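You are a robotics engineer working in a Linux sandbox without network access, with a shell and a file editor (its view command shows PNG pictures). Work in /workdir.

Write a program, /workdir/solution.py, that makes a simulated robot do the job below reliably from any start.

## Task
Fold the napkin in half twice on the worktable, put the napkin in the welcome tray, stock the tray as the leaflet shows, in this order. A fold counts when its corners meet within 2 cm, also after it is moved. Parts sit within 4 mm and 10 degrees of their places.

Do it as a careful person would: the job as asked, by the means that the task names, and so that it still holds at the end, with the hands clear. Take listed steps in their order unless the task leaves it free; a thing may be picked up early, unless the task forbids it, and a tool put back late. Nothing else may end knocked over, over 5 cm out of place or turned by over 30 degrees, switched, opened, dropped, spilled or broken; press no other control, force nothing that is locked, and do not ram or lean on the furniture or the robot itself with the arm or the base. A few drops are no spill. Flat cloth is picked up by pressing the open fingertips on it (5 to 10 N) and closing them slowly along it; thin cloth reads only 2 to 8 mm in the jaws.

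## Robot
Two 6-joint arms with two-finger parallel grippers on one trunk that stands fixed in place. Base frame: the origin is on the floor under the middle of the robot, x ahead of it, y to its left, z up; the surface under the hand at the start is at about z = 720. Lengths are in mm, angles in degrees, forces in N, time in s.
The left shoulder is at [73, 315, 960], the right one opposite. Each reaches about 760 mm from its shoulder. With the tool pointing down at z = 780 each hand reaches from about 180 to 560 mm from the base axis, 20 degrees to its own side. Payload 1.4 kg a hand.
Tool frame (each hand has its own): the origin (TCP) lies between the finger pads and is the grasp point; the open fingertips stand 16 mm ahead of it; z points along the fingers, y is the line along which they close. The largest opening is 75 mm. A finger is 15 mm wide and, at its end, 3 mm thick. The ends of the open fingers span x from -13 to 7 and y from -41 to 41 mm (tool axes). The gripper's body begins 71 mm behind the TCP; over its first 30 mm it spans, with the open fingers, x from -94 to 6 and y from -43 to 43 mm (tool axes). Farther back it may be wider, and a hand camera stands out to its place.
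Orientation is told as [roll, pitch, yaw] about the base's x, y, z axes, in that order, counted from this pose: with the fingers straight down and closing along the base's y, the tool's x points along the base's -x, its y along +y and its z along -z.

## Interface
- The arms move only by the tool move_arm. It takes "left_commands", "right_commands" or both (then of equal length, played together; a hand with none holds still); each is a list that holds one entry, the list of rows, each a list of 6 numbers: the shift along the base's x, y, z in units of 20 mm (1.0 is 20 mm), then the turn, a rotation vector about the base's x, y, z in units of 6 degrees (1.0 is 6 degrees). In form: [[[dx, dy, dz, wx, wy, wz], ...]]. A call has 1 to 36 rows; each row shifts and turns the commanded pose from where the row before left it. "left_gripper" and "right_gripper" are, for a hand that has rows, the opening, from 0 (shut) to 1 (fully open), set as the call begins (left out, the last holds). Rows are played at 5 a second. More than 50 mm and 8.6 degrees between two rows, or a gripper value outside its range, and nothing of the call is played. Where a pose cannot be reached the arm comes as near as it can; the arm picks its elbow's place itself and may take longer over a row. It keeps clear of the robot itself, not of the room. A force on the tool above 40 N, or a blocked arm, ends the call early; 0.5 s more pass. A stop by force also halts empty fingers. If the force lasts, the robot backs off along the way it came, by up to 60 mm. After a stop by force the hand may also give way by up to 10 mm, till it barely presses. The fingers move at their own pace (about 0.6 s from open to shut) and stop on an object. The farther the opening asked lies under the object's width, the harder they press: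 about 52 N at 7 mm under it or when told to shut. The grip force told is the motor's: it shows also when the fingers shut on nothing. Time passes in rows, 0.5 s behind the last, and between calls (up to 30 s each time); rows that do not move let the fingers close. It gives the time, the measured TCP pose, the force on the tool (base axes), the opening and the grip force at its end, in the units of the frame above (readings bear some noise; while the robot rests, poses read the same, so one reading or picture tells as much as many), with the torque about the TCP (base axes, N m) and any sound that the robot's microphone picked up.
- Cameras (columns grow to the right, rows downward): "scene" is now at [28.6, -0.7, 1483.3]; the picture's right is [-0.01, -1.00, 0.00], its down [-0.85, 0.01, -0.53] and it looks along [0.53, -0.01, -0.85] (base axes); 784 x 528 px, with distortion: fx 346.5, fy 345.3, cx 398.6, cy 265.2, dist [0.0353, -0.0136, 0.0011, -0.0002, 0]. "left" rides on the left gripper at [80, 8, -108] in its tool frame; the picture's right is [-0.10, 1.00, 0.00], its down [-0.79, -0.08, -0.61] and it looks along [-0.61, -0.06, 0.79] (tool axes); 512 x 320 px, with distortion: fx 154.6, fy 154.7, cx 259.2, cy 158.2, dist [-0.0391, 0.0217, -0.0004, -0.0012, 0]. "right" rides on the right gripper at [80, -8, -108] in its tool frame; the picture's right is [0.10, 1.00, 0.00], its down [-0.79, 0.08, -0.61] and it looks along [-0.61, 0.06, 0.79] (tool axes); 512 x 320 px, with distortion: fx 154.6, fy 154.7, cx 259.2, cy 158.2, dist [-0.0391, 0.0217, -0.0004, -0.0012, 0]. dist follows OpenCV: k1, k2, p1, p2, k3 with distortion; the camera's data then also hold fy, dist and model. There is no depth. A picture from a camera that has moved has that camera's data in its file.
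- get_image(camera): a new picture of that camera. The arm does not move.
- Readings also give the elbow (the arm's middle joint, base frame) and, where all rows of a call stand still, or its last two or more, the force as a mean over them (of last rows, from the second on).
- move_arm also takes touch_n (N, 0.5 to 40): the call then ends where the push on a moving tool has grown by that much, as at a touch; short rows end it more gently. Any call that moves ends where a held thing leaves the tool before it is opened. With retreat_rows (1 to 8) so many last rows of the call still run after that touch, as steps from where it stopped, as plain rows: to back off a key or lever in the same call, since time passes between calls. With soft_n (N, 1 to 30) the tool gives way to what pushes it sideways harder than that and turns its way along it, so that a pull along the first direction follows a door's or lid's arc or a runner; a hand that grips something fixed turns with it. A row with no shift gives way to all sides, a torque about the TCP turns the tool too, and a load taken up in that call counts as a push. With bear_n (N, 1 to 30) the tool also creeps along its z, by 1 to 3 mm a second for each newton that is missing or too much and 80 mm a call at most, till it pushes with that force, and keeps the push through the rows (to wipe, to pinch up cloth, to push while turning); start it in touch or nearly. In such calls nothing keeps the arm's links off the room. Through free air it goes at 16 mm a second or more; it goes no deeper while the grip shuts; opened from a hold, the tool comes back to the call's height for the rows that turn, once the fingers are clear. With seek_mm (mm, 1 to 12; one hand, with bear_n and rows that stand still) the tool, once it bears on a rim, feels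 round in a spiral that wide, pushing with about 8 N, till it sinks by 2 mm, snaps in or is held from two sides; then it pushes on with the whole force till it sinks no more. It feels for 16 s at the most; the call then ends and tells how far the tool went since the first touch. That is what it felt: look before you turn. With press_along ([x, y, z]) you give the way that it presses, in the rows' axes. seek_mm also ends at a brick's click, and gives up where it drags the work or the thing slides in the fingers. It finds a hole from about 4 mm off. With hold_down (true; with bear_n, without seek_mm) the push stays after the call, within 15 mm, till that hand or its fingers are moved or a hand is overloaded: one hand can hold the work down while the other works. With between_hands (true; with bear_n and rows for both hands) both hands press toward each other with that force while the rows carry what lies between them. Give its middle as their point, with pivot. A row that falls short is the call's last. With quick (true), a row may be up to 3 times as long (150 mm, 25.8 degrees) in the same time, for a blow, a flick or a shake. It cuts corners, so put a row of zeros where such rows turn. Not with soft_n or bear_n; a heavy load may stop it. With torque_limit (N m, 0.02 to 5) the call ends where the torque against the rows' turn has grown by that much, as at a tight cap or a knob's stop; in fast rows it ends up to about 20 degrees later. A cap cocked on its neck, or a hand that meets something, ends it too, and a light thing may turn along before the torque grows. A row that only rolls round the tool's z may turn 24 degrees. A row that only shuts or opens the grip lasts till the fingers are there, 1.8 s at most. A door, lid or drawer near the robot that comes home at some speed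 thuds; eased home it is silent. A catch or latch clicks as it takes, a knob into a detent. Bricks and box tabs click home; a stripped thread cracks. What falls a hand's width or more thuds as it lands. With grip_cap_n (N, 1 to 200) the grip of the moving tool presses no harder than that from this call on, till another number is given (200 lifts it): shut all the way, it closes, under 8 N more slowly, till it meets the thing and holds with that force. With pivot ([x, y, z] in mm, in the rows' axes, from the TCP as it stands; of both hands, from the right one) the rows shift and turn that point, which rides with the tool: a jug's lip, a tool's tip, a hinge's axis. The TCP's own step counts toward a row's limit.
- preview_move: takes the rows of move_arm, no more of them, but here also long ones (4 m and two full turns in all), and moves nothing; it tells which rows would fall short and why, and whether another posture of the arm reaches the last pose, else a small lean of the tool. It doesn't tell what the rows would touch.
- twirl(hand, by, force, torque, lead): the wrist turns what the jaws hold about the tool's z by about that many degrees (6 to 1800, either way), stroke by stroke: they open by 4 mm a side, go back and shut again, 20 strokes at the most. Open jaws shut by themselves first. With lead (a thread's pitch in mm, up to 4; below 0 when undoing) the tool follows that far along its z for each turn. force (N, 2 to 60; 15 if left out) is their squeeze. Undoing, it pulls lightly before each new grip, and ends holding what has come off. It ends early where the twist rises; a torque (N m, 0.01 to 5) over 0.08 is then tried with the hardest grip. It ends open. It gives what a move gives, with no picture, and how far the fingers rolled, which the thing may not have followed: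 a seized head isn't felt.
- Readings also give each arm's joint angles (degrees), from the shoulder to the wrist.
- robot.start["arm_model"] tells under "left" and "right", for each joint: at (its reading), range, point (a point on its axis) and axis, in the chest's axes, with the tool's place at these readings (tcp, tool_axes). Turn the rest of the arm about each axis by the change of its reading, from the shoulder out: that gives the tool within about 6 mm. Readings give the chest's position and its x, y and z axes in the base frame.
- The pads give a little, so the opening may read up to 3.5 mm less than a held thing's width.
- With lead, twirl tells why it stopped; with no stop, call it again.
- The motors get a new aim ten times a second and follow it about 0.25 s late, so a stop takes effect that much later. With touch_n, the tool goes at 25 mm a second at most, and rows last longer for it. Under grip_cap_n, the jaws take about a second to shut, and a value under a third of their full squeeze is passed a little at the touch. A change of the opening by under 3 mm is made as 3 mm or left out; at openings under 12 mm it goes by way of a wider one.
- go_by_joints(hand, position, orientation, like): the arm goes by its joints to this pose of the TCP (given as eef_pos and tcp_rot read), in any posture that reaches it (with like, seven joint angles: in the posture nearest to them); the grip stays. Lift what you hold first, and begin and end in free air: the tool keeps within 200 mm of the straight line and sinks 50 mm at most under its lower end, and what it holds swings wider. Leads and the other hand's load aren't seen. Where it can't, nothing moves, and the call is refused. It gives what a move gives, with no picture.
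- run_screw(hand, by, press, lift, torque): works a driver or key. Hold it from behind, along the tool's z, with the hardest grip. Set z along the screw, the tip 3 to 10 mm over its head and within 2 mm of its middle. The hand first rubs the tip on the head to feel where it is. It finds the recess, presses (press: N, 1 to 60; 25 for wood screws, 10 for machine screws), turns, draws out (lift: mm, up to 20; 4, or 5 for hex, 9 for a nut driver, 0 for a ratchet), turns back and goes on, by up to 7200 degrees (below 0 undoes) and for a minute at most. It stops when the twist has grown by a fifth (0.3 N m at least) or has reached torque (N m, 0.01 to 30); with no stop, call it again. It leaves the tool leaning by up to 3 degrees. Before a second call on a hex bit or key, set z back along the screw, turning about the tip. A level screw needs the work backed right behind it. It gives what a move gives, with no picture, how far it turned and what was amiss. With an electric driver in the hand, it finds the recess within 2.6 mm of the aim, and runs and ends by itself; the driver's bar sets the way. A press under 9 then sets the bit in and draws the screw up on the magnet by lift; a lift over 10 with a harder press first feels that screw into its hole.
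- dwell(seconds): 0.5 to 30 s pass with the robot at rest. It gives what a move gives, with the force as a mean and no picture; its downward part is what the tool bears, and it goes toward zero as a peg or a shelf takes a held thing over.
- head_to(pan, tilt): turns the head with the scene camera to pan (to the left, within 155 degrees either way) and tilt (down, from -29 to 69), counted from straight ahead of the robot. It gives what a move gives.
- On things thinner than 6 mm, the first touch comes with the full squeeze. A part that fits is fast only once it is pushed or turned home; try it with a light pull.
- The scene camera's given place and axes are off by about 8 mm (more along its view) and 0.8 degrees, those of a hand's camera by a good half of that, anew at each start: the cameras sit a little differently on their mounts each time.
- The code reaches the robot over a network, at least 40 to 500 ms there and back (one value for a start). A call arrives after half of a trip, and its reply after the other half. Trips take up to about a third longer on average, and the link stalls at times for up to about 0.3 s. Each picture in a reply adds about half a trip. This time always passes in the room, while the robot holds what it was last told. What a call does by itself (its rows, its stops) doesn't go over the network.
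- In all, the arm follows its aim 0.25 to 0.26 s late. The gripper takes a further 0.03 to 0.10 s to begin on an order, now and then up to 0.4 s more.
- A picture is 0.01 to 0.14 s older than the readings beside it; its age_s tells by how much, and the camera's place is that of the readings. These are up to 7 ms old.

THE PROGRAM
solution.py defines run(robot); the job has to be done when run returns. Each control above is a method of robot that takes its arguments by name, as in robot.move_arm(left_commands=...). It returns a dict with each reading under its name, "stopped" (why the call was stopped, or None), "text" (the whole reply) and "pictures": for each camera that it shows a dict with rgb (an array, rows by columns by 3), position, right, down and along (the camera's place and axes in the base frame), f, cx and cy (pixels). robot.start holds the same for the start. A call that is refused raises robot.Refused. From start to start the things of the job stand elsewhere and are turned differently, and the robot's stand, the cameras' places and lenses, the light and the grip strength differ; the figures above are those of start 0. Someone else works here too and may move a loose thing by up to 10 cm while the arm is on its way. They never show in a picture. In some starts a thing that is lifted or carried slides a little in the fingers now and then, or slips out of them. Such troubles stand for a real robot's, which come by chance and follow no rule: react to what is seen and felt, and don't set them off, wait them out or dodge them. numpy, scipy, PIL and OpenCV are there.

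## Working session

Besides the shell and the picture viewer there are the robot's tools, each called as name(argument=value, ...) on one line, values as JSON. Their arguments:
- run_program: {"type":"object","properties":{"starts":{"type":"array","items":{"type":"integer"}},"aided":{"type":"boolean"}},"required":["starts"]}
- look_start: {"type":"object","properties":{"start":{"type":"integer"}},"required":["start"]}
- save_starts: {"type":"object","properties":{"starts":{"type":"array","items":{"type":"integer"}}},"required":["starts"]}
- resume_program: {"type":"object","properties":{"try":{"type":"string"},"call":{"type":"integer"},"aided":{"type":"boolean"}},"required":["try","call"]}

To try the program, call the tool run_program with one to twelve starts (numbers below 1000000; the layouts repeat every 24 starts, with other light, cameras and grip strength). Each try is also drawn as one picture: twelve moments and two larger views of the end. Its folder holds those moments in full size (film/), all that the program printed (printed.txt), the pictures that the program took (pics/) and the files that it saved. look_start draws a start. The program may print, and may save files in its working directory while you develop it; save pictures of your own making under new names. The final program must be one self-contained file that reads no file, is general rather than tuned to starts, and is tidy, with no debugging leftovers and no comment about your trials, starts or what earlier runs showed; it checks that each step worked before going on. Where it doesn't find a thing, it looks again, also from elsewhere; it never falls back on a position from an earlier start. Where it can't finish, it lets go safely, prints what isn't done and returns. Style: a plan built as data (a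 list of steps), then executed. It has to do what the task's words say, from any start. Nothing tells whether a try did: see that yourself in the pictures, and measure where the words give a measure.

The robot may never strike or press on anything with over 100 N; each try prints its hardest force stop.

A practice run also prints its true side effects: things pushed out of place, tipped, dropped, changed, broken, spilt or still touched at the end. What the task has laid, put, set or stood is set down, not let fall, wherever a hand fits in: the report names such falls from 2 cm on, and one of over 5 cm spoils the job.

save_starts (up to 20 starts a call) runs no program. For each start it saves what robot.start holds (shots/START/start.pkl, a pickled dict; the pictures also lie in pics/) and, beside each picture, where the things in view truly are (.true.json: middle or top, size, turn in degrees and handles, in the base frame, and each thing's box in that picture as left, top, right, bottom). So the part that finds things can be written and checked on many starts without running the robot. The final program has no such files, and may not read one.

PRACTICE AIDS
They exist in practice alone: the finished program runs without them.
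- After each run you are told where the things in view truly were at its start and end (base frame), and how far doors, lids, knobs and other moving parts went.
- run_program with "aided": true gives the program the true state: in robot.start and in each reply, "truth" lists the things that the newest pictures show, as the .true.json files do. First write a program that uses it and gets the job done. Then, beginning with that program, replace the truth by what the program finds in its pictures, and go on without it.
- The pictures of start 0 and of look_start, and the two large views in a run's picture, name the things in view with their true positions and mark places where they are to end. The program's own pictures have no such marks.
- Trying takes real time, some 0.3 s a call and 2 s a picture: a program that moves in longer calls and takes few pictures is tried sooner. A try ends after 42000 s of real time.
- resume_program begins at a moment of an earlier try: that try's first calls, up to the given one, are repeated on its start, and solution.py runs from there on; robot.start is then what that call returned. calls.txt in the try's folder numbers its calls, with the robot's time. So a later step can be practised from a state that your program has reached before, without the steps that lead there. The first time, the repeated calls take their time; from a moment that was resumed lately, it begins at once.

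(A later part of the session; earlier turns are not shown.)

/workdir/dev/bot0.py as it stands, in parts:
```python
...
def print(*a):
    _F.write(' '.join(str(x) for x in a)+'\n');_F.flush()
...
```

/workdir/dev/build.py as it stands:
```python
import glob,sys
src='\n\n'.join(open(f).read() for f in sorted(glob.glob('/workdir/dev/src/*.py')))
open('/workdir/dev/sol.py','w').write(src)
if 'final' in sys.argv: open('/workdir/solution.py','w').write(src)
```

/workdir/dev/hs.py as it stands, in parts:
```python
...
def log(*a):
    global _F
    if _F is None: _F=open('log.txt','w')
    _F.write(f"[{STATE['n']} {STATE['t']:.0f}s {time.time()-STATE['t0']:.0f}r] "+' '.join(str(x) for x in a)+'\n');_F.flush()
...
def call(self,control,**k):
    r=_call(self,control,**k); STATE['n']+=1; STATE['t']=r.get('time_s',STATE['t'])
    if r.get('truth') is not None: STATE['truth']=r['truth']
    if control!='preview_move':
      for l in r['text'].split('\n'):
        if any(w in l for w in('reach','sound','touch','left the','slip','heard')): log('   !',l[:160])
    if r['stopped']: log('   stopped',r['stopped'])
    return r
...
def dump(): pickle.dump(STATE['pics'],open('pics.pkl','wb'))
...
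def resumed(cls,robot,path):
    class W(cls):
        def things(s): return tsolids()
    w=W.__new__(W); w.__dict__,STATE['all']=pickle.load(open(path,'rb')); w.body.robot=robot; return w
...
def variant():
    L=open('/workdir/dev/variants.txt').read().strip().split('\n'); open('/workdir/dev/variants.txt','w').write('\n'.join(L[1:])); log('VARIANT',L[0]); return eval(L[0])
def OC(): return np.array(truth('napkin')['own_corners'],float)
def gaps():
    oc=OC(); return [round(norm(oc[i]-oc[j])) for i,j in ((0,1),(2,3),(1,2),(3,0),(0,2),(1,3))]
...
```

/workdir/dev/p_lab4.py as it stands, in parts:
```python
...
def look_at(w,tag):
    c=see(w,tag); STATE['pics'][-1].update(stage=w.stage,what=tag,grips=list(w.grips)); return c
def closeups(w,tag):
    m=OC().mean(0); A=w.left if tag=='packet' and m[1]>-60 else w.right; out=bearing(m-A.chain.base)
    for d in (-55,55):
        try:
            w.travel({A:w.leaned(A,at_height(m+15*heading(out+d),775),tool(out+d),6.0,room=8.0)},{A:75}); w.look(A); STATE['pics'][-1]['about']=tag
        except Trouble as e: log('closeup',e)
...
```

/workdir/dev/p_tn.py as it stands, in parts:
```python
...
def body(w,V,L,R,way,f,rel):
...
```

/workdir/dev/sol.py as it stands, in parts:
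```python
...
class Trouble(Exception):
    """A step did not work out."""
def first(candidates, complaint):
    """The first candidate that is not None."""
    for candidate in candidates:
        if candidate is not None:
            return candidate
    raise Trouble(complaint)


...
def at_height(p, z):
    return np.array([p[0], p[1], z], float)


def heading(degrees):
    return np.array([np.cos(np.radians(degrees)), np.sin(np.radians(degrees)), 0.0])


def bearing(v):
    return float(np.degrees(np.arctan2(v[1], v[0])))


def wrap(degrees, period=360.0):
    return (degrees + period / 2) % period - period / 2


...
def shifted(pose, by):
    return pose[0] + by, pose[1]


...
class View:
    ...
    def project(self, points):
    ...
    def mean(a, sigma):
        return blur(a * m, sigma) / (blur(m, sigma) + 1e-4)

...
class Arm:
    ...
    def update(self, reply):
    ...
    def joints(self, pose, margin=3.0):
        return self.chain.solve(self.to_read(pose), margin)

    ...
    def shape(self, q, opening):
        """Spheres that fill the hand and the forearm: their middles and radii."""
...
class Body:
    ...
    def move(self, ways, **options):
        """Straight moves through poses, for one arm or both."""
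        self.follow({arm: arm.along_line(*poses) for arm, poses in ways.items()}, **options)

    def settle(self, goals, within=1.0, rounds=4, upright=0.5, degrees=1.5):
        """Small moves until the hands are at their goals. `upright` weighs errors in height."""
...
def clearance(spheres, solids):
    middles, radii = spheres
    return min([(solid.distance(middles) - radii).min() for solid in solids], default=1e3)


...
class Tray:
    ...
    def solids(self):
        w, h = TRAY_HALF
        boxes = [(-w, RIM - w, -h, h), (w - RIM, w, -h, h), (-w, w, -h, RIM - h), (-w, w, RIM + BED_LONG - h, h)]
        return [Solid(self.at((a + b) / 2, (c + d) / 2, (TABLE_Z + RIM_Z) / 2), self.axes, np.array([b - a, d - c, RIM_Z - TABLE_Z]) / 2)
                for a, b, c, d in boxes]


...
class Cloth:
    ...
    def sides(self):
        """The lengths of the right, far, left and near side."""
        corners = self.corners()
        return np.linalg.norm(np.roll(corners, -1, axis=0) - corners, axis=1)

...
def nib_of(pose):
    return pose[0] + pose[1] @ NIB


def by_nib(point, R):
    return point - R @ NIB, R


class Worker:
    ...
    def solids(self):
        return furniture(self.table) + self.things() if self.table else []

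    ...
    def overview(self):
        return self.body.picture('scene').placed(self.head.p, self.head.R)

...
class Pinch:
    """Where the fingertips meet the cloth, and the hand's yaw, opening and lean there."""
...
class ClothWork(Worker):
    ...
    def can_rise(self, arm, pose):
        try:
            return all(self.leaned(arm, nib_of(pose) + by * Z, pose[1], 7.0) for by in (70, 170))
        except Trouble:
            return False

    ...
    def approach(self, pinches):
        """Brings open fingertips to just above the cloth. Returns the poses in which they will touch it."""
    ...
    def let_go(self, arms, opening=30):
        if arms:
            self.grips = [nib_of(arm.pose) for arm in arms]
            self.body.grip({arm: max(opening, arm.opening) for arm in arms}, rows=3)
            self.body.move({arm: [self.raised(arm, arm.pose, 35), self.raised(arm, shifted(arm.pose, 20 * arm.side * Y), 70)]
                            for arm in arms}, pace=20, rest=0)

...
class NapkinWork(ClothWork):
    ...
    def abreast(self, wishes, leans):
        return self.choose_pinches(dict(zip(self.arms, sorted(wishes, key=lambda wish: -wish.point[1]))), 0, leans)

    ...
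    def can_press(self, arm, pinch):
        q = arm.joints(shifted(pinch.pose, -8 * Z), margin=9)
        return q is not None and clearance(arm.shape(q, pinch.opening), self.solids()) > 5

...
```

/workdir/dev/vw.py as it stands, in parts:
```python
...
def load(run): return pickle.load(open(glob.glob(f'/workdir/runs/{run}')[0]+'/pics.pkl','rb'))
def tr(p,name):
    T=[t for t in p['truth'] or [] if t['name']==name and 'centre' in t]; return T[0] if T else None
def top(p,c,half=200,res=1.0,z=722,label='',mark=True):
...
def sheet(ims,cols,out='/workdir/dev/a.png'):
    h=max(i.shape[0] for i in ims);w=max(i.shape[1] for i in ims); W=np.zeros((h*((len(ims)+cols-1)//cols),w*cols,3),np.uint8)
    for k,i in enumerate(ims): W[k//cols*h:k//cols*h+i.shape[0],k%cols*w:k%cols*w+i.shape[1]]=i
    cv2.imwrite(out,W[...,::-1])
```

```bash
cd /workdir/dev; cat t70.py vw.py p_r1.py t31.py; python t70.py 067 | cut -c1-260 | head -40
```

```text
from vw import *
import glob
np.set_printoptions(precision=0,suppress=True,linewidth=200)
ims=[];S=200
for r in sorted(glob.glob(f'/workdir/runs/{sys.argv[1]}_*')):
  L=load(r.split('/')[-1])
  for i,p in enumerate(L):
    if p.get('what')!='fold2': continue
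    sw=[q for q in L[:i] if q.get('what')=='swivel'][-1]; hang=[q for q in L[:i] if q['tag']=='hang'][-1]
    oc=np.array(tr(p,'napkin')['own_corners'],float); s=np.array(tr(sw,'napkin')['own_corners'],float); h=np.array(tr(hang,'napkin')['own_corners'],float)
    order=sorted(range(4),key=lambda k:(s[k,0]>s[:,0].mean(),-s[k,2] if s[k,0]<s[:,0].mean() else s[k,2]))
    print(r[-3:],sw['P']['roll2'],'strip yaw',round(sw['pinches'][0].yaw),'order',order,'strip pairs',s[order[0]]-s[order[1]],s[order[3]]-s[order[2]],'\n    hang',(h-h.mean(0))[order].round().astype(int).tolist(),'end',(oc-at_height(oc.mean(0),720))[order].round().astype(int).tolist())
    c=np.array(tr(sw,'napkin')['centre']); im=top(sw,c,175,1.0,label=r[-3:])
    for pose in sw['poses']:
        n=nib_of(pose); f=lambda k:(int(c[1]+175-k[1]),int(c[0]+175-k[0])); cv2.line(im,f(n-36*pose[1][:,1]),f(n+36*pose[1][:,1]),(0,255,0),2)
    row=[cv2.resize(im,(S,S),interpolation=cv2.INTER_AREA)]
    def crop(q,u,W):
        v=q['view']; im=cv2.resize(cv2.getRectSubPix(v.rgb,(W,W),(float(u[0]),float(u[1]))),(S,S),interpolation=cv2.INTER_CUBIC)
        for k,w in enumerate((v.project(np.array(tr(q,'napkin')['own_corners']))-u)*S/W+S/2): cv2.circle(im,tuple(w.astype(int)),2,(0,0,255),-1); cv2.putText(im,str(k),tuple(w.astype(int)+3),0,.4,(0,0,255),1)
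        return im
    row.append(crop(hang,hang['view'].project(h.mean(0)+[0,0,60])+[0,0],150))
    row.append(cv2.resize(top(p,np.array(tr(p,'napkin')['centre']),115,.6),(S,S),interpolation=cv2.INTER_AREA))
    cu=[q for q in L[i:i+4] if q.get('about')=='packet' and tr(q,'napkin')]
    row.append(crop(cu[0],cu[0]['view'].project(oc.mean(0)),130) if cu else row[-1]*0)
    ims+=row
sheet(ims,8)
import sys,pickle,glob; sys.path.insert(0,'/workdir/dev')
from sol import *
def load(run): return pickle.load(open(glob.glob(f'/workdir/runs/{run}')[0]+'/pics.pkl','rb'))
def tr(p,name):
    T=[t for t in p['truth'] or [] if t['name']==name and 'centre' in t]; return T[0] if T else None
def top(p,c,half=200,res=1.0,z=722,label='',mark=True):
    s=np.arange(half,-half,-res); x,y=np.meshgrid(c[0]+s,c[1]+s,indexing='ij'); v=p['view']
    P=np.stack([x,y,np.full(x.shape,z)],-1); uv=v.project(P)
    im=cv2.remap(v.rgb,uv[...,0].astype('f4'),uv[...,1].astype('f4'),cv2.INTER_CUBIC)
    t=tr(p,'napkin')
    if t and mark:
        for i,k in enumerate(t['own_corners']):
            k=v.p+(np.array(k)-v.p)*(z-v.p[2])/(k[2]-v.p[2]); q=(int((c[1]+half-k[1])/res),int((c[0]+half-k[0])/res))
            cv2.circle(im,q,3,(0,0,255),-1); cv2.putText(im,str(i),(q[0]+5,q[1]),0,.5,(0,0,255),1)
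    cv2.putText(im,label,(3,14),0,.5,(0,90,0),2); return im
def sheet(ims,cols,out='/workdir/dev/a.png'):
    h=max(i.shape[0] for i in ims);w=max(i.shape[1] for i in ims); W=np.zeros((h*((len(ims)+cols-1)//cols),w*cols,3),np.uint8)
    for k,i in enumerate(ims): W[k//cols*h:k//cols*h+i.shape[0],k%cols*w:k%cols*w+i.shape[1]]=i
    cv2.imwrite(out,W[...,::-1])
import sys; sys.path.insert(0,'/workdir/dev')
from hs import *
from lab import *
@guarded
def run(robot):
    V=variant(); P.update(V.get('P',{})); sol.ARM_GAP=V.get('gap',36.); w=resumed(NapkinWork,robot,'/workdir/runs/'+V['pkl']); hk(w); w.body.call('dwell',seconds=.5); w.stage=0
    c=look_at(w,'spread')
    for k,(tag,f) in enumerate((('fold1',w.fold_once),('swivel',w.swivel),('fold2',w.fold_again))):
        if k<V.get('from',0): continue
        w.stage=[1,0,2][k]; f(c); c=look_at(w,tag); save(w,f'{tag}_{STATE["n"]}')
    if V.get('close'): closeups(w,'packet')
    if V.get('pat'):
        oc=OC(); k=oc[:,2].argmax(); A=w.right if oc[k,1]<oc[:,1].mean()+1e3 else w.left; p=at_height(oc[k]+6*unit(flat(c.middle-oc[k])),726); out=bearing(p-A.chain.base)
        STATE['P']=Q={A:Pinch(p,out,0,0)}; pose=w.approach(Q)[A]; w.body.move({A:[pose]},pace=8,rest=4,push={A:-8*Z},pressing=True); w.let_go([A],0); c=look_at(w,'pat')
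    if max(gaps())<27 and V.get('carry',1):
        w.stage=0; w.put_in_tray(c,ttray()); w.park(); w.overview(); STATE['pics'][-1].update(stage=3,what='tray'); log('SEE tray',gaps())
from mock import *
import time,types,os
np.set_printoptions(precision=0,suppress=True,linewidth=200)
P.update(eval(os.environ.get('P','{}')))
def rect(c,way,long,wide):
    n=np.cross(Z,way); C=[c-way*long/2-n*wide/2,c+way*long/2-n*wide/2,c+way*long/2+n*wide/2,c-way*long/2+n*wide/2]
    O=np.concatenate([np.linspace(a,b,int(norm(a-b)/2),endpoint=False) for a,b in zip(C,C[1:]+C[:1])]); cl=Cloth(O,np.ones(len(O),complex),None,O,np.ones(len(O))); cl.on_border=lambda p,a:p; return cl
def free(w):
    Pt=w.table.points; t=hs.ttray(); S=hs.tsolids()+[Solid(t.centre,t.axes,np.r_[TRAY_HALF,20])]; w.free=np.min([x.distance(Pt+z*Z) for x in S for z in (2,10)],axis=0)>3
def job(n):
    w,m=worker(NapkinWork,n); L=[]
    _l=w.lay
    def lay(l,*a): L.append(l); _l(l,*a)
    w.lay=lay; N=[]; sol.HOOK=lambda t,a=None: t=='note' and N.append(a)
    _s=w.swivels
    def sw(*c):
        for x in _s(*c): L.append(x); yield x
    w.swivels=sw
    w.overview=lambda:types.SimpleNamespace(p=np.array([28,0,1483.]))
    sol.find_cloth=lambda *a: rect(at_height(L[-1].slope[-1]-180*X,720),X,80,144)
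    free(w)
    w.park(); c=w.free_places()[0]; o=f'{n} near {w.table.low[0]:.0f} c {c[:2]}'; cl=rect(c,heading(3*(-1)**n),288,288); w.grips=[c+140*X]
    tray=hs.ttray()
    for k,f in enumerate((w.fold_once,w.swivel,w.fold_again,lambda cl:w.put_in_tray(cl,tray))):
        t=time.time(); m.reset()
        try:
            f(cl); t1=time.time()-t; R=hs.ypl(w.right.pose[1]); w.park(); l=L[-1]
            if k in(0,2):
                end=at_height(l.slope[-1],720); way=X; cl=rect(end-72*way,way,144,288/(k/2+1))
                if k==2: w.grips=[end]
                o+=f' | {[(a.name[0],int(p.yaw),int(p.lean)) for a,p in l.pinches.items()]} r{l.rolls[1]},{l.rolls[-1]} dip{854-l.slope[1][2]:.0f} {(end-72*way)[:2]} {t1:.0f}s '
            elif k==1:
                a,b=l.values(); sp=a[-1].yaw-a[0].yaw; c=(a[-1].point+b[-1].point)/2; cl=rect(c,heading(sp),144,288); o+=f' | sw {sp:.0f} l{a[0].lean},{b[0].lean} {c[:2]} {t1:.0f}s '
            else: o+=f' | {N[-1][1:]} {t1:.0f}s'
            o+=m.report()[:-5] if m.gap<14 or m.room<3 or m.short else ''
        except Trouble as e: o+=f' TROUBLE {e} {time.time()-t:.0f}s'; break
    return o.replace(', ',' ').replace("'",'')
from multiprocessing import Pool
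if __name__=='__main__': print('\n'.join(Pool(2).map(job,[int(a) for a in sys.argv[1:]],1)))
624 20 strip yaw -108 order [3, 0, 1, 2] strip pairs [ 2. -3.  3.] [ 4. -2.  0.] 
    hang [[-11, 21, 7], [-11, 15, 0], [6, -17, -5], [15, -20, -2]] end [[-6, 14, 7], [-3, 10, 2], [2, -12, 2], [6, -12, 3]]
624 20 strip yaw -110 order [3, 0, 2, 1] strip pairs [0. 1. 4.] [6. 7. 3.] 
    hang [[-21, -3, 7], [-12, 13, -19], [19, -18, 21], [13, 7, -10]] end [[4, -4, 2], [-22, 19, 1], [22, -17, 5], [-4, 2, 1]]
626 20 strip yaw -65 order [2, 1, 0, 3] strip pairs [ 3.  6. 14.] [ 4. -4.  2.] 
    hang [[-41, 12, 2], [-17, 5, 1], [27, -9, -3], [31, -9, 0]] end [[-34, 6, 13], [-18, 10, 1], [15, -3, 1], [36, -12, 1]]
626 20 strip yaw -67 order [2, 1, 3, 0] strip pairs [ -8. -17.   2.] [9. 0. 8.] 
    hang [[-5, -13, -12], [0, -6, 8], [-10, 6, -1], [14, 13, 5]] end [[-12, -14, 6], [2, -5, 4], [2, 8, 11], [8, 12, 1]]
634 20 strip yaw -70 order [2, 1, 0, 3] strip pairs [ 9. -1. 13.] [-1.  3.  3.] 
    hang [[-32, -10, 6], [-18, 0, -2], [24, 4, -5], [26, 7, 2]] end [[2, -5, 18], [-10, -8, 7], [2, 4, 1], [8, 8, 1]]
634 20 strip yaw -67 order [0, 3, 2, 1] strip pairs [-6. -3.  2.] [-10.   3.   3.] 
    hang [[-10, -3, 0], [-3, 9, 2], [15, -17, -28], [-1, 12, 26]] end [[-8, 18, 4], [-7, 20, 1], [-27, -18, 6], [41, -18, 10]]
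649 40 strip yaw -57 order [1, 2, 3, 0] strip pairs [1. 2. 0.] [16. -4.  1.] 
    hang [[-17, -2, -6], [-30, 6, 18], [28, 12, 6], [20, -16, -18]] end [[-6, 2, 5], [4, 8, 7], [12, 9, 1], [-10, -18, 1]]
651 40 strip yaw -76 order [1, 2, 0, 3] strip pairs [4. 4. 1.] [ 1. -2.  0.] 
    hang [[-8, 4, 10], [-12, -10, -10], [14, 6, 2], [7, 0, -2]] end [[1, -3, 5], [-11, -8, 2], [8, 8, 4], [1, 3, 3]]
653 40 strip yaw -108 order [2, 1, 0, 3] strip pairs [-6. -4.  1.] [-5. -7.  0.] 
    hang [[-9, -8, 1], [-6, -5, 0], [6, 4, 0], [10, 10, -2]] end [[-12, -8, 1], [-9, -2, 1], [10, 3, 1], [10, 6, 0]]
657 40 strip yaw -98 order [0, 3, 1, 2] strip pairs [  0. -10.   0.] [-4. -8.  5.] 
    hang [[-10, 11, 2], [-10, 16, 2], [4, -10, -2], [17, -16, -2]] end [[-1, 8, 9], [-5, 12, 12], [-1, -7, 1], [6, -13, 1]]
```

View /workdir/dev/a.png

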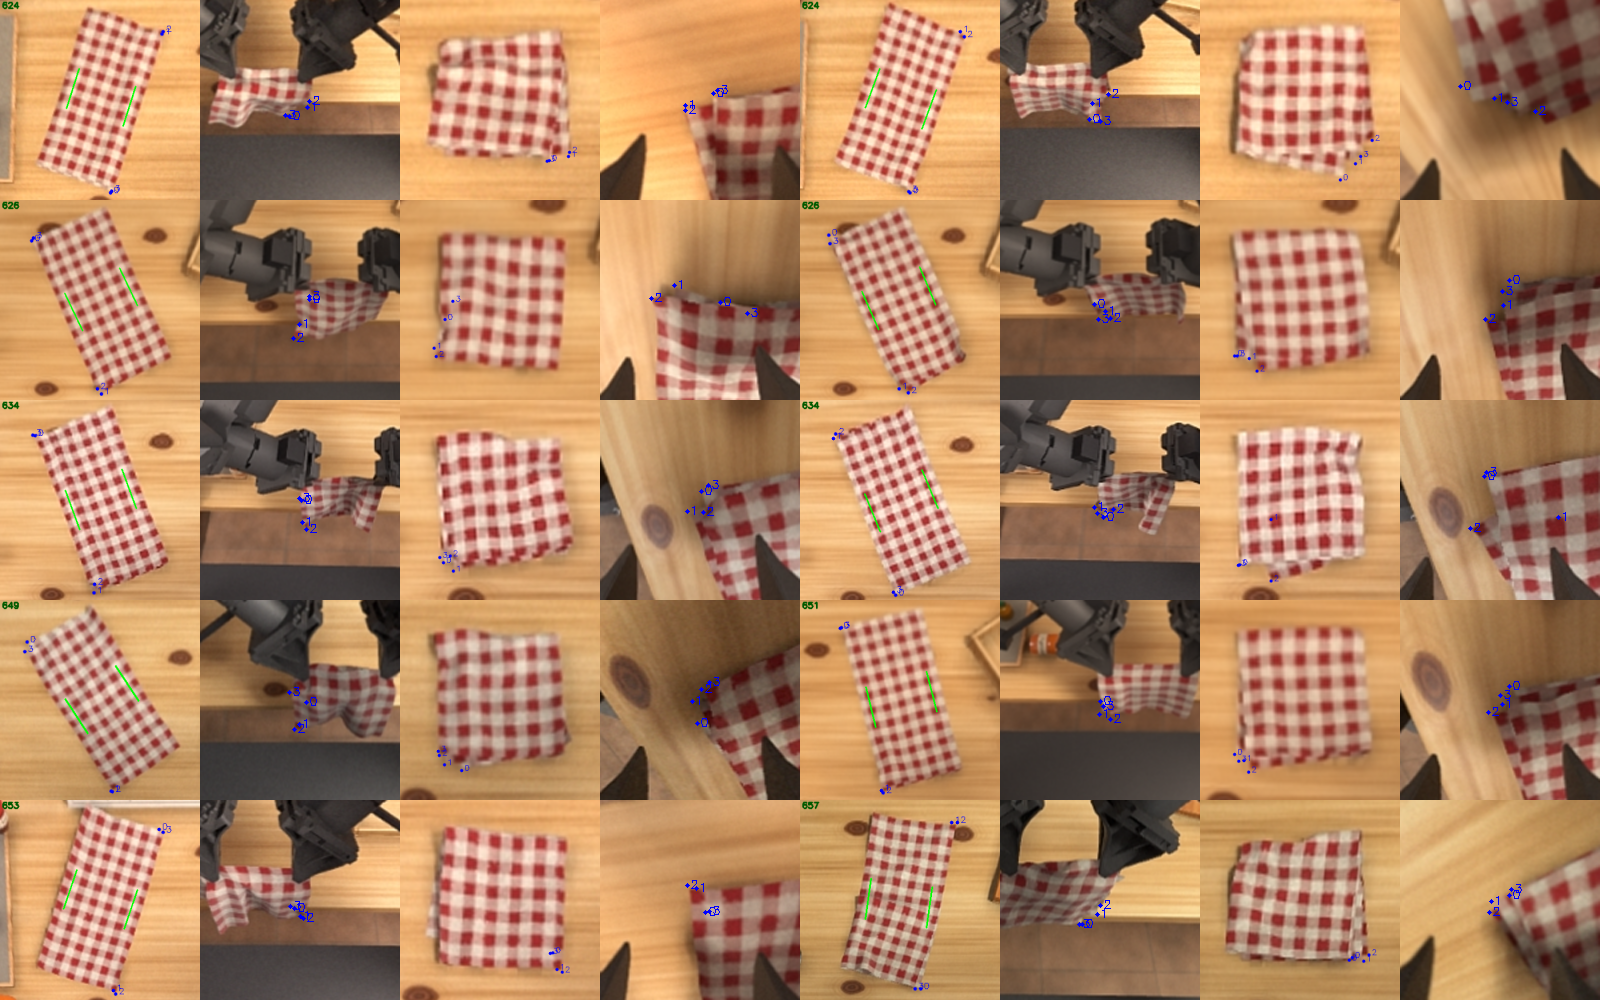

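```bash
cd /workdir/dev; cat > p_sq.py <<'E'
import sys; sys.path.insert(0,'/workdir/dev')
from hs import *
from p_lab4 import look_at,closeups
def rel():
    oc=OC(); return (oc-at_height(oc.mean(0),720)).round().astype(int).tolist()
def shot(w,tag):
    w.overview(); STATE['pics'][-1].update(tag='mid',what=tag); log('MID',tag,max(gaps()),rel(),*[f'{a.name[0]} {nib_of(a.pose)} {a.force}' for a in w.arms])
def seen(w,tag):
    c=look_at(w,tag); log('RES',tag,max(gaps()),rel(),c.sides().round()); return c
def box(c):
    (x,y),(a,b),ang=cv2.minAreaRect(c.outline[:,:2].astype(np.float32))
    if abs(wrap(ang,180))>45: ang,a,b=ang+90,b,a
    return np.array([x,y,720.]),heading(wrap(ang,180)),a,b
def squeeze(w,c,goals,lean=35,op=60,F=4,shift=0,peek=True):
    m,along,long,wide=box(c); across=np.cross(Z,along); m=m+shift*along; log('BOX',m,bearing(along),long,wide)
    Q=w.abreast([Pinch(m+s*(wide/2+24)*across,bearing(-s*across),op) for s in(1,-1)],range(lean,lean+11,5))
    if not Q: raise Trouble('no fences')
    poses=w.approach(Q)
    w.body.move({a:[shifted(p,-2*Z)] for a,p in poses.items()},pace=8,rest=3,push={a:-F*Z for a in Q},pressing=True)
    at=lambda g:{a:[by_nib(m-2*Z+a.side*(g/2+7)*across,p[1])] for a,p in poses.items()}
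    for g in goals:
        w.body.move(at(g),pace=6,rest=2,bear=-F*Z)
        got=(nib_of(w.left.pose)-nib_of(w.right.pose))@across-14
        if peek: shot(w,f'goal{g} got{got:.0f}')
        else: log('goal',g,'got',got)
    w.body.move(at(wide+30),pace=10,bear=-F*Z/2); w.let_go(w.arms,op)
def spin(w,c,by,F=8):
    m=c.middle; A=w.right if m[1]<0 else w.left; out=bearing(m-A.chain.base)
    for lean in (0,10,20):
        way=[Pinch(m,out+by*t,75,lean) for t in np.linspace(-.5,.5,7)]
        if all(w.can_press(A,p) for p in way): break
    pose=w.approach({A:way[0]})[A]
    w.body.move({A:[pose]},pace=8,rest=3,push={A:-F*Z},pressing=True)
    w.body.move({A:[p.pose for p in way[1:]]},pace=14,bear=-F*Z); w.let_go([A],75)
@guarded
def run(robot):
    V=variant(); w=resumed(NapkinWork,robot,'/workdir/runs/'+V['pkl']); w.body.call('dwell',seconds=.5); w.stage=0
    c=seen(w,'start')
    for step in V['steps']:
        globals()[step[0]](w,c,*step[1:]); c=seen(w,step[0]); dump()
    closeups(w,'packet')
E
python build.py; cp p_sq.py ../solution.py
echo "dict(pkl='067_start624/quarter123.pkl',steps=[('squeeze',[156,148,140,132]),('spin',90),('squeeze',[156,148,140,132])])" > variants.txt; grep -n SAVED ../runs/067_start624/log.txt; sed -n 120,126p ../runs/067_start624/calls.txt | cut -c1-150
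```

```text
54:[97 225s 825r] SAVED half97 after call 97
69:[123 296s 1150r] SAVED quarter123 after call 123
162:[305 756s 2782r] SAVED half305 after call 305
177:[329 822s 3037r] SAVED quarter329 after call 329
120 287.8 s get_image
121 289.6 s move_arm
122 295.6 s move_arm
123 295.8 s get_image
124 297.6 s move_arm
125 300.1 s move_arm
126 300.1 s get_image
```

resume_program(try="067_start624", call=123, aided=true)

```text
start 624: the program ran to its end; ended at 306 s after 4 calls; force stops 0; side effects: none; picture: runs/068_start624/film.png
truly, at the start (base frame, mm): napkin middle [457.0, 40.0, 742.0], its own corners [[462.0, 38.0, 720.0], [503.0, -40.0, 725.0], [401.0, 6.0, 721.0], [464.0, 132.0, 721.0]], 20% lying open; worktable top [660.0, -5.0, 720.0], turned -90.0 degrees; welcome tray top [536.0, -276.0, 726.0], turned 166.0 degrees; welcome tray middle [521.0, -337.0, 734.0], turned 166.0 degrees; schnapps flask middle [333.0, 363.0, 790.0], turned -149.0 degrees; cranberry jam jar middle [661.0, 262.0, 740.0], turned -86.0 degrees; apricot jam jar middle [267.0, 301.0, 740.0], turned 87.0 degrees; little honey jar middle [602.0, 360.0, 753.0], turned -122.0 degrees; pewter cup middle [539.0, 404.0, 751.0], turned 52.0 degrees; pewter cup middle [424.0, 365.0, 751.0], turned -92.0 degrees; souvenir cow bell middle [422.0, 285.0, 757.0], turned -92.0 degrees; wooden heart middle [410.0, 481.0, 730.0], turned 179.0 degrees; pantry board middle [463.0, 324.0, 724.0], turned -92.0 degrees
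truly, at the end (base frame, mm): napkin middle [417.0, 5.0, 725.0], its own corners [[347.0, -52.0, 722.0], [352.0, -74.0, 722.0], [356.0, -75.0, 723.0], [344.0, -49.0, 727.0]], 24% lying open; worktable top [660.0, -5.0, 720.0], turned -90.0 degrees; welcome tray top [536.0, -276.0, 726.0], turned 166.0 degrees; welcome tray middle [521.0, -337.0, 734.0], turned 166.0 degrees; schnapps flask middle [333.0, 363.0, 790.0], turned -149.0 degrees; cranberry jam jar middle [661.0, 262.0, 740.0], turned -86.0 degrees; apricot jam jar middle [267.0, 301.0, 740.0], turned 87.0 degrees; little honey jar middle [602.0, 360.0, 753.0], turned -122.0 degrees; pewter cup middle [539.0, 404.0, 751.0], turned 52.0 degrees; pewter cup middle [424.0, 365.0, 751.0], turned -92.0 degrees; souvenir cow bell middle [422.0, 285.0, 757.0], turned -92.0 degrees; wooden heart middle [410.0, 481.0, 730.0], turned 179.0 degrees
EXC    ~^^^^^^^
  File "solution.py", line 40, in run
    globals()[step[0]](w,c,*step[1:]); c=seen(w,step[0]); dump()
    ~~~~~~~~~~~~~~~~~~^^^^^^^^^^^^^^^
  File "solution.py", line 17, in squeeze
    if not Q: raise Trouble('no fences')
              ^^^^^^^^^^^^^^^^^^^^^^^^^^
sol.Trouble: no fences
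```

```bash
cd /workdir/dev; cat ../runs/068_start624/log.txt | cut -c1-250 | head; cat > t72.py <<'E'
from mock import *
from vw import load
np.set_printoptions(precision=0,suppress=True,linewidth=200)
w=hs.resumed(NapkinWork,None,'/workdir/runs/067_start624/quarter123.pkl')
m=np.array([417,5,720.]); across=Y
for lean in (20,25,30,35,40):
  for half in (85,95,105):
    o=[]
    for a in w.arms:
        p=Pinch(m+a.side*half*across,-90*a.side,60,lean); q=a.joints(shifted(p.pose,-8*Z),margin=9)
        o.append(None if q is None else (round(clearance(a.shape(q,60),w.solids())),w.can_rise(a,p.pose)))
    print(lean,half,o)
E
python t72.py
```

```text
[0 0s 875r] VARIANT dict(pkl='067_start624/quarter123.pkl',steps=[('squeeze',[156,148,140,132]),('spin',90),('squeeze',[156,148,140,132])])
[4 306s 885r] NAP  753.0 0.24 [[347, -52, 722], [352, -74, 722], [356, -75, 723], [344, -49, 727]]
[4 306s 885r] SEE start area 0.25 sides [147. 137. 129. 167.] true 0.24 [23, 29, 4, 7, 25, 27] [2. 2. 3. 7.]
[4 306s 885r] RES start 29 [[-3, 10, 2], [2, -12, 2], [6, -12, 3], [-6, 14, 7]] [147. 137. 129. 167.]
[4 306s 885r] BOX [423.    7.6 720. ] 0.0 146.98025512695312 164.2011260986328
[4 306s 885r] Traceback (most recent call last):
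  File "/workdir/dev/hs.py", line 41, in run
    try: f(robot)
         ~^^^^^^^
  File "solution.py", line 40, in run
20 85 [(41, True), (39, True)]
20 95 [(32, True), (30, True)]
20 105 [(23, True), (20, True)]
25 85 [(31, True), (29, True)]
25 95 [(21, True), (26, True)]
25 105 [(12, True), (16, True)]
30 85 [(23, True), (18, True)]
30 95 [(13, True), (17, True)]
30 105 [(4, True), (12, True)]
35 85 [(18, True), (7, True)]
35 95 [(8, True), (5, True)]
35 105 [(-2, True), (4, True)]
40 85 [(13, True), (-3, True)]
40 95 [(3, True), (-5, True)]
40 105 [(-7, True), (-7, True)]
```

```bash
cd /workdir/dev; python - <<'E'
s=open('p_sq.py').read()
s=s.replace("""    Q=w.abreast([Pinch(m+s*(wide/2+24)*across,bearing(-s*across),op) for s in(1,-1)],range(lean,lean+11,5))
    if not Q: raise Trouble('no fences')
""","""    Q=first((w.abreast([Pinch(m+s*(wide/2+20)*across,bearing(-s*across),op) for s in(1,-1)],[l]) for l in range(lean,4,-5)),'no fences'); log('LEAN',Q[w.left].lean)
""").replace("lean=35","lean=30")
open('p_sq.py','w').write(s)
E
cp p_sq.py ../solution.py
echo "dict(pkl='067_start624/quarter123.pkl',steps=[('squeeze',[156,148,140,132]),('spin',90),('squeeze',[156,148,140,132])])" > variants.txt
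```

```text
(no output)
```

resume_program(try="067_start624", call=123, aided=true)

```text
start 624: the program ran to its end; ended at 426 s after 66 calls; force stops 0; side effects: none; picture: runs/069_start624/film.png
truly, at the start (base frame, mm): napkin middle [457.0, 40.0, 742.0], its own corners [[462.0, 38.0, 720.0], [503.0, -40.0, 725.0], [401.0, 6.0, 721.0], [464.0, 132.0, 721.0]], 20% lying open; worktable top [660.0, -5.0, 720.0], turned -90.0 degrees; welcome tray top [536.0, -276.0, 726.0], turned 166.0 degrees; welcome tray middle [521.0, -337.0, 734.0], turned 166.0 degrees; schnapps flask middle [333.0, 363.0, 790.0], turned -149.0 degrees; cranberry jam jar middle [661.0, 262.0, 740.0], turned -86.0 degrees; apricot jam jar middle [267.0, 301.0, 740.0], turned 87.0 degrees; little honey jar middle [602.0, 360.0, 753.0], turned -122.0 degrees; pewter cup middle [539.0, 404.0, 751.0], turned 52.0 degrees; pewter cup middle [424.0, 365.0, 751.0], turned -92.0 degrees; souvenir cow bell middle [422.0, 285.0, 757.0], turned -92.0 degrees; wooden heart middle [410.0, 481.0, 730.0], turned 179.0 degrees; pantry board middle [463.0, 324.0, 724.0], turned -92.0 degrees
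truly, at the end (base frame, mm): napkin middle [413.0, 14.0, 725.0], its own corners [[427.0, -75.0, 723.0], [448.0, -82.0, 722.0], [451.0, -80.0, 722.0], [428.0, -75.0, 727.0]], 25% lying open; worktable top [660.0, -5.0, 720.0], turned -90.0 degrees; welcome tray top [536.0, -276.0, 726.0], turned 166.0 degrees; welcome tray middle [521.0, -337.0, 734.0], turned 166.0 degrees; schnapps flask middle [333.0, 363.0, 790.0], turned -149.0 degrees; cranberry jam jar middle [661.0, 262.0, 740.0], turned -86.0 degrees; apricot jam jar middle [267.0, 301.0, 740.0], turned 87.0 degrees; little honey jar middle [602.0, 360.0, 753.0], turned -122.0 degrees; pewter cup middle [539.0, 404.0, 751.0], turned 52.0 degrees; pewter cup middle [424.0, 365.0, 751.0], turned -92.0 degrees; souvenir cow bell middle [422.0, 285.0, 757.0], turned -92.0 degrees; wooden heart middle [410.0, 481.0, 730.0], turned 179.0 degrees; welcome tray leaflet middle [821.0, -29.0, 853.0], turned -92.0 degrees; pantry board middle [463.0, 324.0, 724.0], turned -92.0 degrees
```

```bash
cd /workdir/dev; grep -E "MID|RES|BOX|LEAN|stopped|Trouble|!" ../runs/069_start624/log.txt | cut -c1-230
```

```text
[4 306s 11r] RES start 29 [[-3, 10, 2], [2, -12, 2], [6, -12, 3], [-6, 14, 7]] [147. 137. 130. 166.]
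[4 306s 11r] BOX [423.    7.2 720. ] 0.0 146.98739624023438 163.4300994873047
[4 306s 11r] LEAN 25
[14 324s 31r] MID goal156 got182 29 [[-3, 10, 2], [2, -12, 2], [6, -12, 3], [-6, 14, 7]] l [422.3 105.4 720.1] [-4.3  5.7 10.2] r [420.6 -90.8 721.2] [-7.2 -6.5 10.4]
[16 326s 33r] MID goal148 got180 29 [[-3, 10, 2], [2, -12, 2], [6, -12, 3], [-6, 14, 7]] l [422.5 104.1 720.3] [-5.5  5.7 12.6] r [420.4 -90.2 721.2] [-6.1 -6.9 12.4]
[18 328s 36r] MID goal140 got179 29 [[-3, 10, 2], [2, -12, 2], [6, -12, 3], [-6, 14, 7]] l [422.6 103.9 720.3] [-7.   8.8 13. ] r [420.3 -89.5 721.2] [-6.7 -7.2 12.8]
[20 330s 40r] MID goal132 got178 29 [[-3, 10, 2], [2, -12, 2], [6, -12, 3], [-6, 14, 7]] l [422.9 103.1 720.6] [-5.3  7.7 11.8] r [420.5 -89.1 721. ] [-6.6 -7.6 12.8]
[26 343s 53r] RES squeeze 29 [[-3, 10, 2], [2, -12, 2], [6, -12, 3], [-6, 14, 7]] [145. 137. 131. 167.]
[39 374s 163r] RES spin 25 [[-12, 3, 3], [10, -4, 2], [12, -2, 2], [-10, 3, 7]] [167. 137. 134. 125.]
[39 374s 163r] BOX [414.   13.4 720. ] -31.838481903076172 164.52024841308594 137.3690185546875
[39 374s 163r] LEAN 30
[48 391s 182r] MID goal156 got161 25 [[-12, 3, 3], [10, -4, 2], [12, -2, 2], [-10, 3, 7]] l [461.5  85.9 721. ] [-3.3  3.3  6.2] r [367.1 -61.7 721.1] [-7.2 -4.9 12.4]
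[50 393s 185r] MID goal148 got160 25 [[-12, 3, 3], [10, -4, 2], [12, -2, 2], [-10, 3, 7]] l [462.2  84.7 720.8] [ 5.9  1.9 10. ] r [367.4 -61.  721. ] [-6.5 -6.  14.1]
[52 395s 187r] MID goal140 got159 25 [[-12, 3, 3], [10, -4, 2], [12, -2, 2], [-10, 3, 7]] l [461.9  84.6 720.8] [ 5.7  2.5 11.5] r [367.3 -60.5 721.2] [-8.1 -6.9 17.1]
[54 396s 189r] MID goal132 got159 25 [[-12, 3, 3], [10, -4, 2], [12, -2, 2], [-10, 3, 7]] l [461.4  84.3 721. ] [ 7.1  3.2 11.6] r [367.6 -60.5 721. ] [-10.6  -7.3  17.5]
[61 411s 203r] RES squeeze 25 [[-12, 3, 3], [10, -4, 2], [12, -2, 2], [-10, 3, 7]] [168. 137. 133. 124.]
```

```bash
cd /workdir/dev; python - <<'E'
s=open('p_sq.py').read()
a=s.index("    w.body.move({a:[shifted(p,-2*Z)]"); b=s.index("def spin")
s=s[:a]+"""    w.body.move({a:[shifted(p,dz*Z)] for a,p in poses.items()},pace=6,rest=2); w.body.settle({a:shifted(p,dz*Z) for a,p in poses.items()},rounds=2,upright=2)
    at=lambda g:{a:[by_nib(m+dz*Z+a.side*(g/2+7)*across,p[1])] for a,p in poses.items()}
    span=lambda:(nib_of(w.left.pose)-nib_of(w.right.pose))@across-14
    if peek: shot(w,f'down got{span():.0f}')
    for g in goals:
        extra=0
        for k in range(3):
            w.body.move(at(g-extra),pace=6,rest=1,loaded=True)
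            if span()<g+3: break
            extra+=span()-g; log('  again',span())
        if peek: shot(w,f'goal{g} got{span():.0f}')
    w.body.move({a:[shifted(p[0],3*Z)] for a,p in at(wide+20).items()},pace=10); w.let_go(w.arms,op)
"""+s[b:]
s=s.replace("F=4,shift=0","dz=0,shift=0")
open('p_sq.py','w').write(s)
E
cp p_sq.py ../solution.py
echo "dict(pkl='067_start624/quarter123.pkl',steps=[('squeeze',[156,148,140,132,124])])" > variants.txt
```

```text
(no output)
```

resume_program(try="067_start624", call=123, aided=true)

```text
start 624: the program ran to its end; ended at 370 s after 43 calls; force stops 0; side effects: none; picture: runs/070_start624/film.png
truly, at the start (base frame, mm): napkin middle [457.0, 40.0, 742.0], its own corners [[462.0, 38.0, 720.0], [503.0, -40.0, 725.0], [401.0, 6.0, 721.0], [464.0, 132.0, 721.0]], 20% lying open; worktable top [660.0, -5.0, 720.0], turned -90.0 degrees; welcome tray top [536.0, -276.0, 726.0], turned 166.0 degrees; welcome tray middle [521.0, -337.0, 734.0], turned 166.0 degrees; schnapps flask middle [333.0, 363.0, 790.0], turned -149.0 degrees; cranberry jam jar middle [661.0, 262.0, 740.0], turned -86.0 degrees; apricot jam jar middle [267.0, 301.0, 740.0], turned 87.0 degrees; little honey jar middle [602.0, 360.0, 753.0], turned -122.0 degrees; pewter cup middle [539.0, 404.0, 751.0], turned 52.0 degrees; pewter cup middle [424.0, 365.0, 751.0], turned -92.0 degrees; souvenir cow bell middle [422.0, 285.0, 757.0], turned -92.0 degrees; wooden heart middle [410.0, 481.0, 730.0], turned 179.0 degrees; pantry board middle [463.0, 324.0, 724.0], turned -92.0 degrees
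truly, at the end (base frame, mm): napkin middle [415.0, -3.0, 725.0], its own corners [[346.0, -62.0, 722.0], [351.0, -83.0, 722.0], [355.0, -85.0, 723.0], [344.0, -61.0, 727.0]], 25% lying open; worktable top [660.0, -5.0, 720.0], turned -90.0 degrees; welcome tray middle [521.0, -337.0, 734.0], turned 166.0 degrees; schnapps flask middle [333.0, 363.0, 790.0], turned -149.0 degrees; cranberry jam jar middle [661.0, 262.0, 740.0], turned -86.0 degrees; apricot jam jar middle [267.0, 301.0, 740.0], turned 87.0 degrees; little honey jar middle [602.0, 360.0, 753.0], turned -122.0 degrees; pewter cup middle [539.0, 404.0, 751.0], turned 52.0 degrees; pewter cup middle [424.0, 365.0, 751.0], turned -92.0 degrees; souvenir cow bell middle [422.0, 285.0, 757.0], turned -92.0 degrees; wooden heart middle [410.0, 481.0, 730.0], turned 179.0 degrees; pantry board middle [463.0, 324.0, 724.0], turned -92.0 degrees
```

```bash
cd /workdir/dev; grep -E "MID|RES|BOX|LEAN|stopped|Trouble|!|again" ../runs/070_start624/log.txt | cut -c1-230
```

```text
[4 306s 10r] RES start 29 [[-3, 10, 2], [2, -12, 2], [6, -12, 3], [-6, 14, 7]] [146. 137. 130. 166.]
[4 306s 10r] BOX [421.7   8.1 720. ] 1.4142781496047974 146.950439453125 164.1652069091797
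[4 306s 10r] LEAN 25
[16 325s 28r] MID down got191 29 [[-3, 10, 2], [2, -12, 2], [6, -12, 3], [-6, 14, 7]] l [418.2 110.9 721.5] [-5.5  3.7  6.5] r [425.7 -93.9 721.6] [-2.  -0.1  4.7]
[17 327s 29r]   again 184.57074254607474
[18 329s 33r]   again 165.89604103135036
[20 331s 42r] MID goal156 got157 29 [[-3, 10, 2], [2, -12, 3], [6, -12, 3], [-6, 14, 7]] l [423.9  93.1 721.3] [-5.5  7.3  7.3] r [427.1 -77.8 721.6] [ 1.5 -6.5  9.1]
[21 332s 48r]   again 157.48213834472466
[23 334s 55r] MID goal148 got140 26 [[-3, 11, 3], [3, -11, 5], [5, -12, 4], [-5, 12, 7]] l [423.8  87.6 722.1] [-4.4  3.2  3. ] r [429.5 -66.7 724. ] [-3.5 -2.1  2.3]
[25 335s 64r] MID goal140 got139 27 [[-2, 11, 3], [2, -11, 3], [6, -12, 3], [-6, 12, 7]] l [423.7  87.4 722.1] [-2.4  4.4  3.1] r [428.2 -65.4 723.5] [ 0.7 -1.5  3.4]
[26 337s 72r]   again 136.83098277869908
[28 338s 80r] MID goal132 got134 25 [[-3, 11, 3], [2, -11, 4], [5, -12, 4], [-5, 11, 6]] l [423.3  85.1 721.5] [1.3 4.3 7.7] r [426.8 -62.4 723.7] [-4.1 -2.5  2.9]
[29 339s 88r]   again 132.67727720402164
[30 341s 96r]   again 127.20299099760388
[32 342s 107r] MID goal124 got123 25 [[-3, 11, 4], [3, -11, 6], [5, -12, 5], [-5, 11, 9]] l [424.4  83.3 721.5] [-4.7  6.4  6.6] r [428.  -53.2 723.6] [-4.1 -3.1  4.1]
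[38 356s 135r] RES squeeze 27 [[-3, 11, 2], [2, -10, 2], [6, -12, 3], [-5, 12, 7]] [149. 136. 132. 164.]
```

```bash
cd /workdir/dev; cat > t73.py <<'E'
from vw import *
L=load(sys.argv[1]+'_*'); ims=[]
for p in L:
    if p['tag'] in('mid','scene') or p.get('about'):
        t=tr(p,'napkin')
        if not t: continue
        v=p['view']
        if p.get('about'):
            u=v.project(np.array(t['own_corners']).mean(0)); ims.append(cv2.resize(cv2.getRectSubPix(v.rgb,(150,150),tuple(map(float,u))),(400,400),interpolation=cv2.INTER_CUBIC))
        else: ims.append(top(p,np.array(t['centre']),130,.65,label=p.get('what','')))
sheet(ims,4)
E
python t73.py 070
```

```text
(no output)
```

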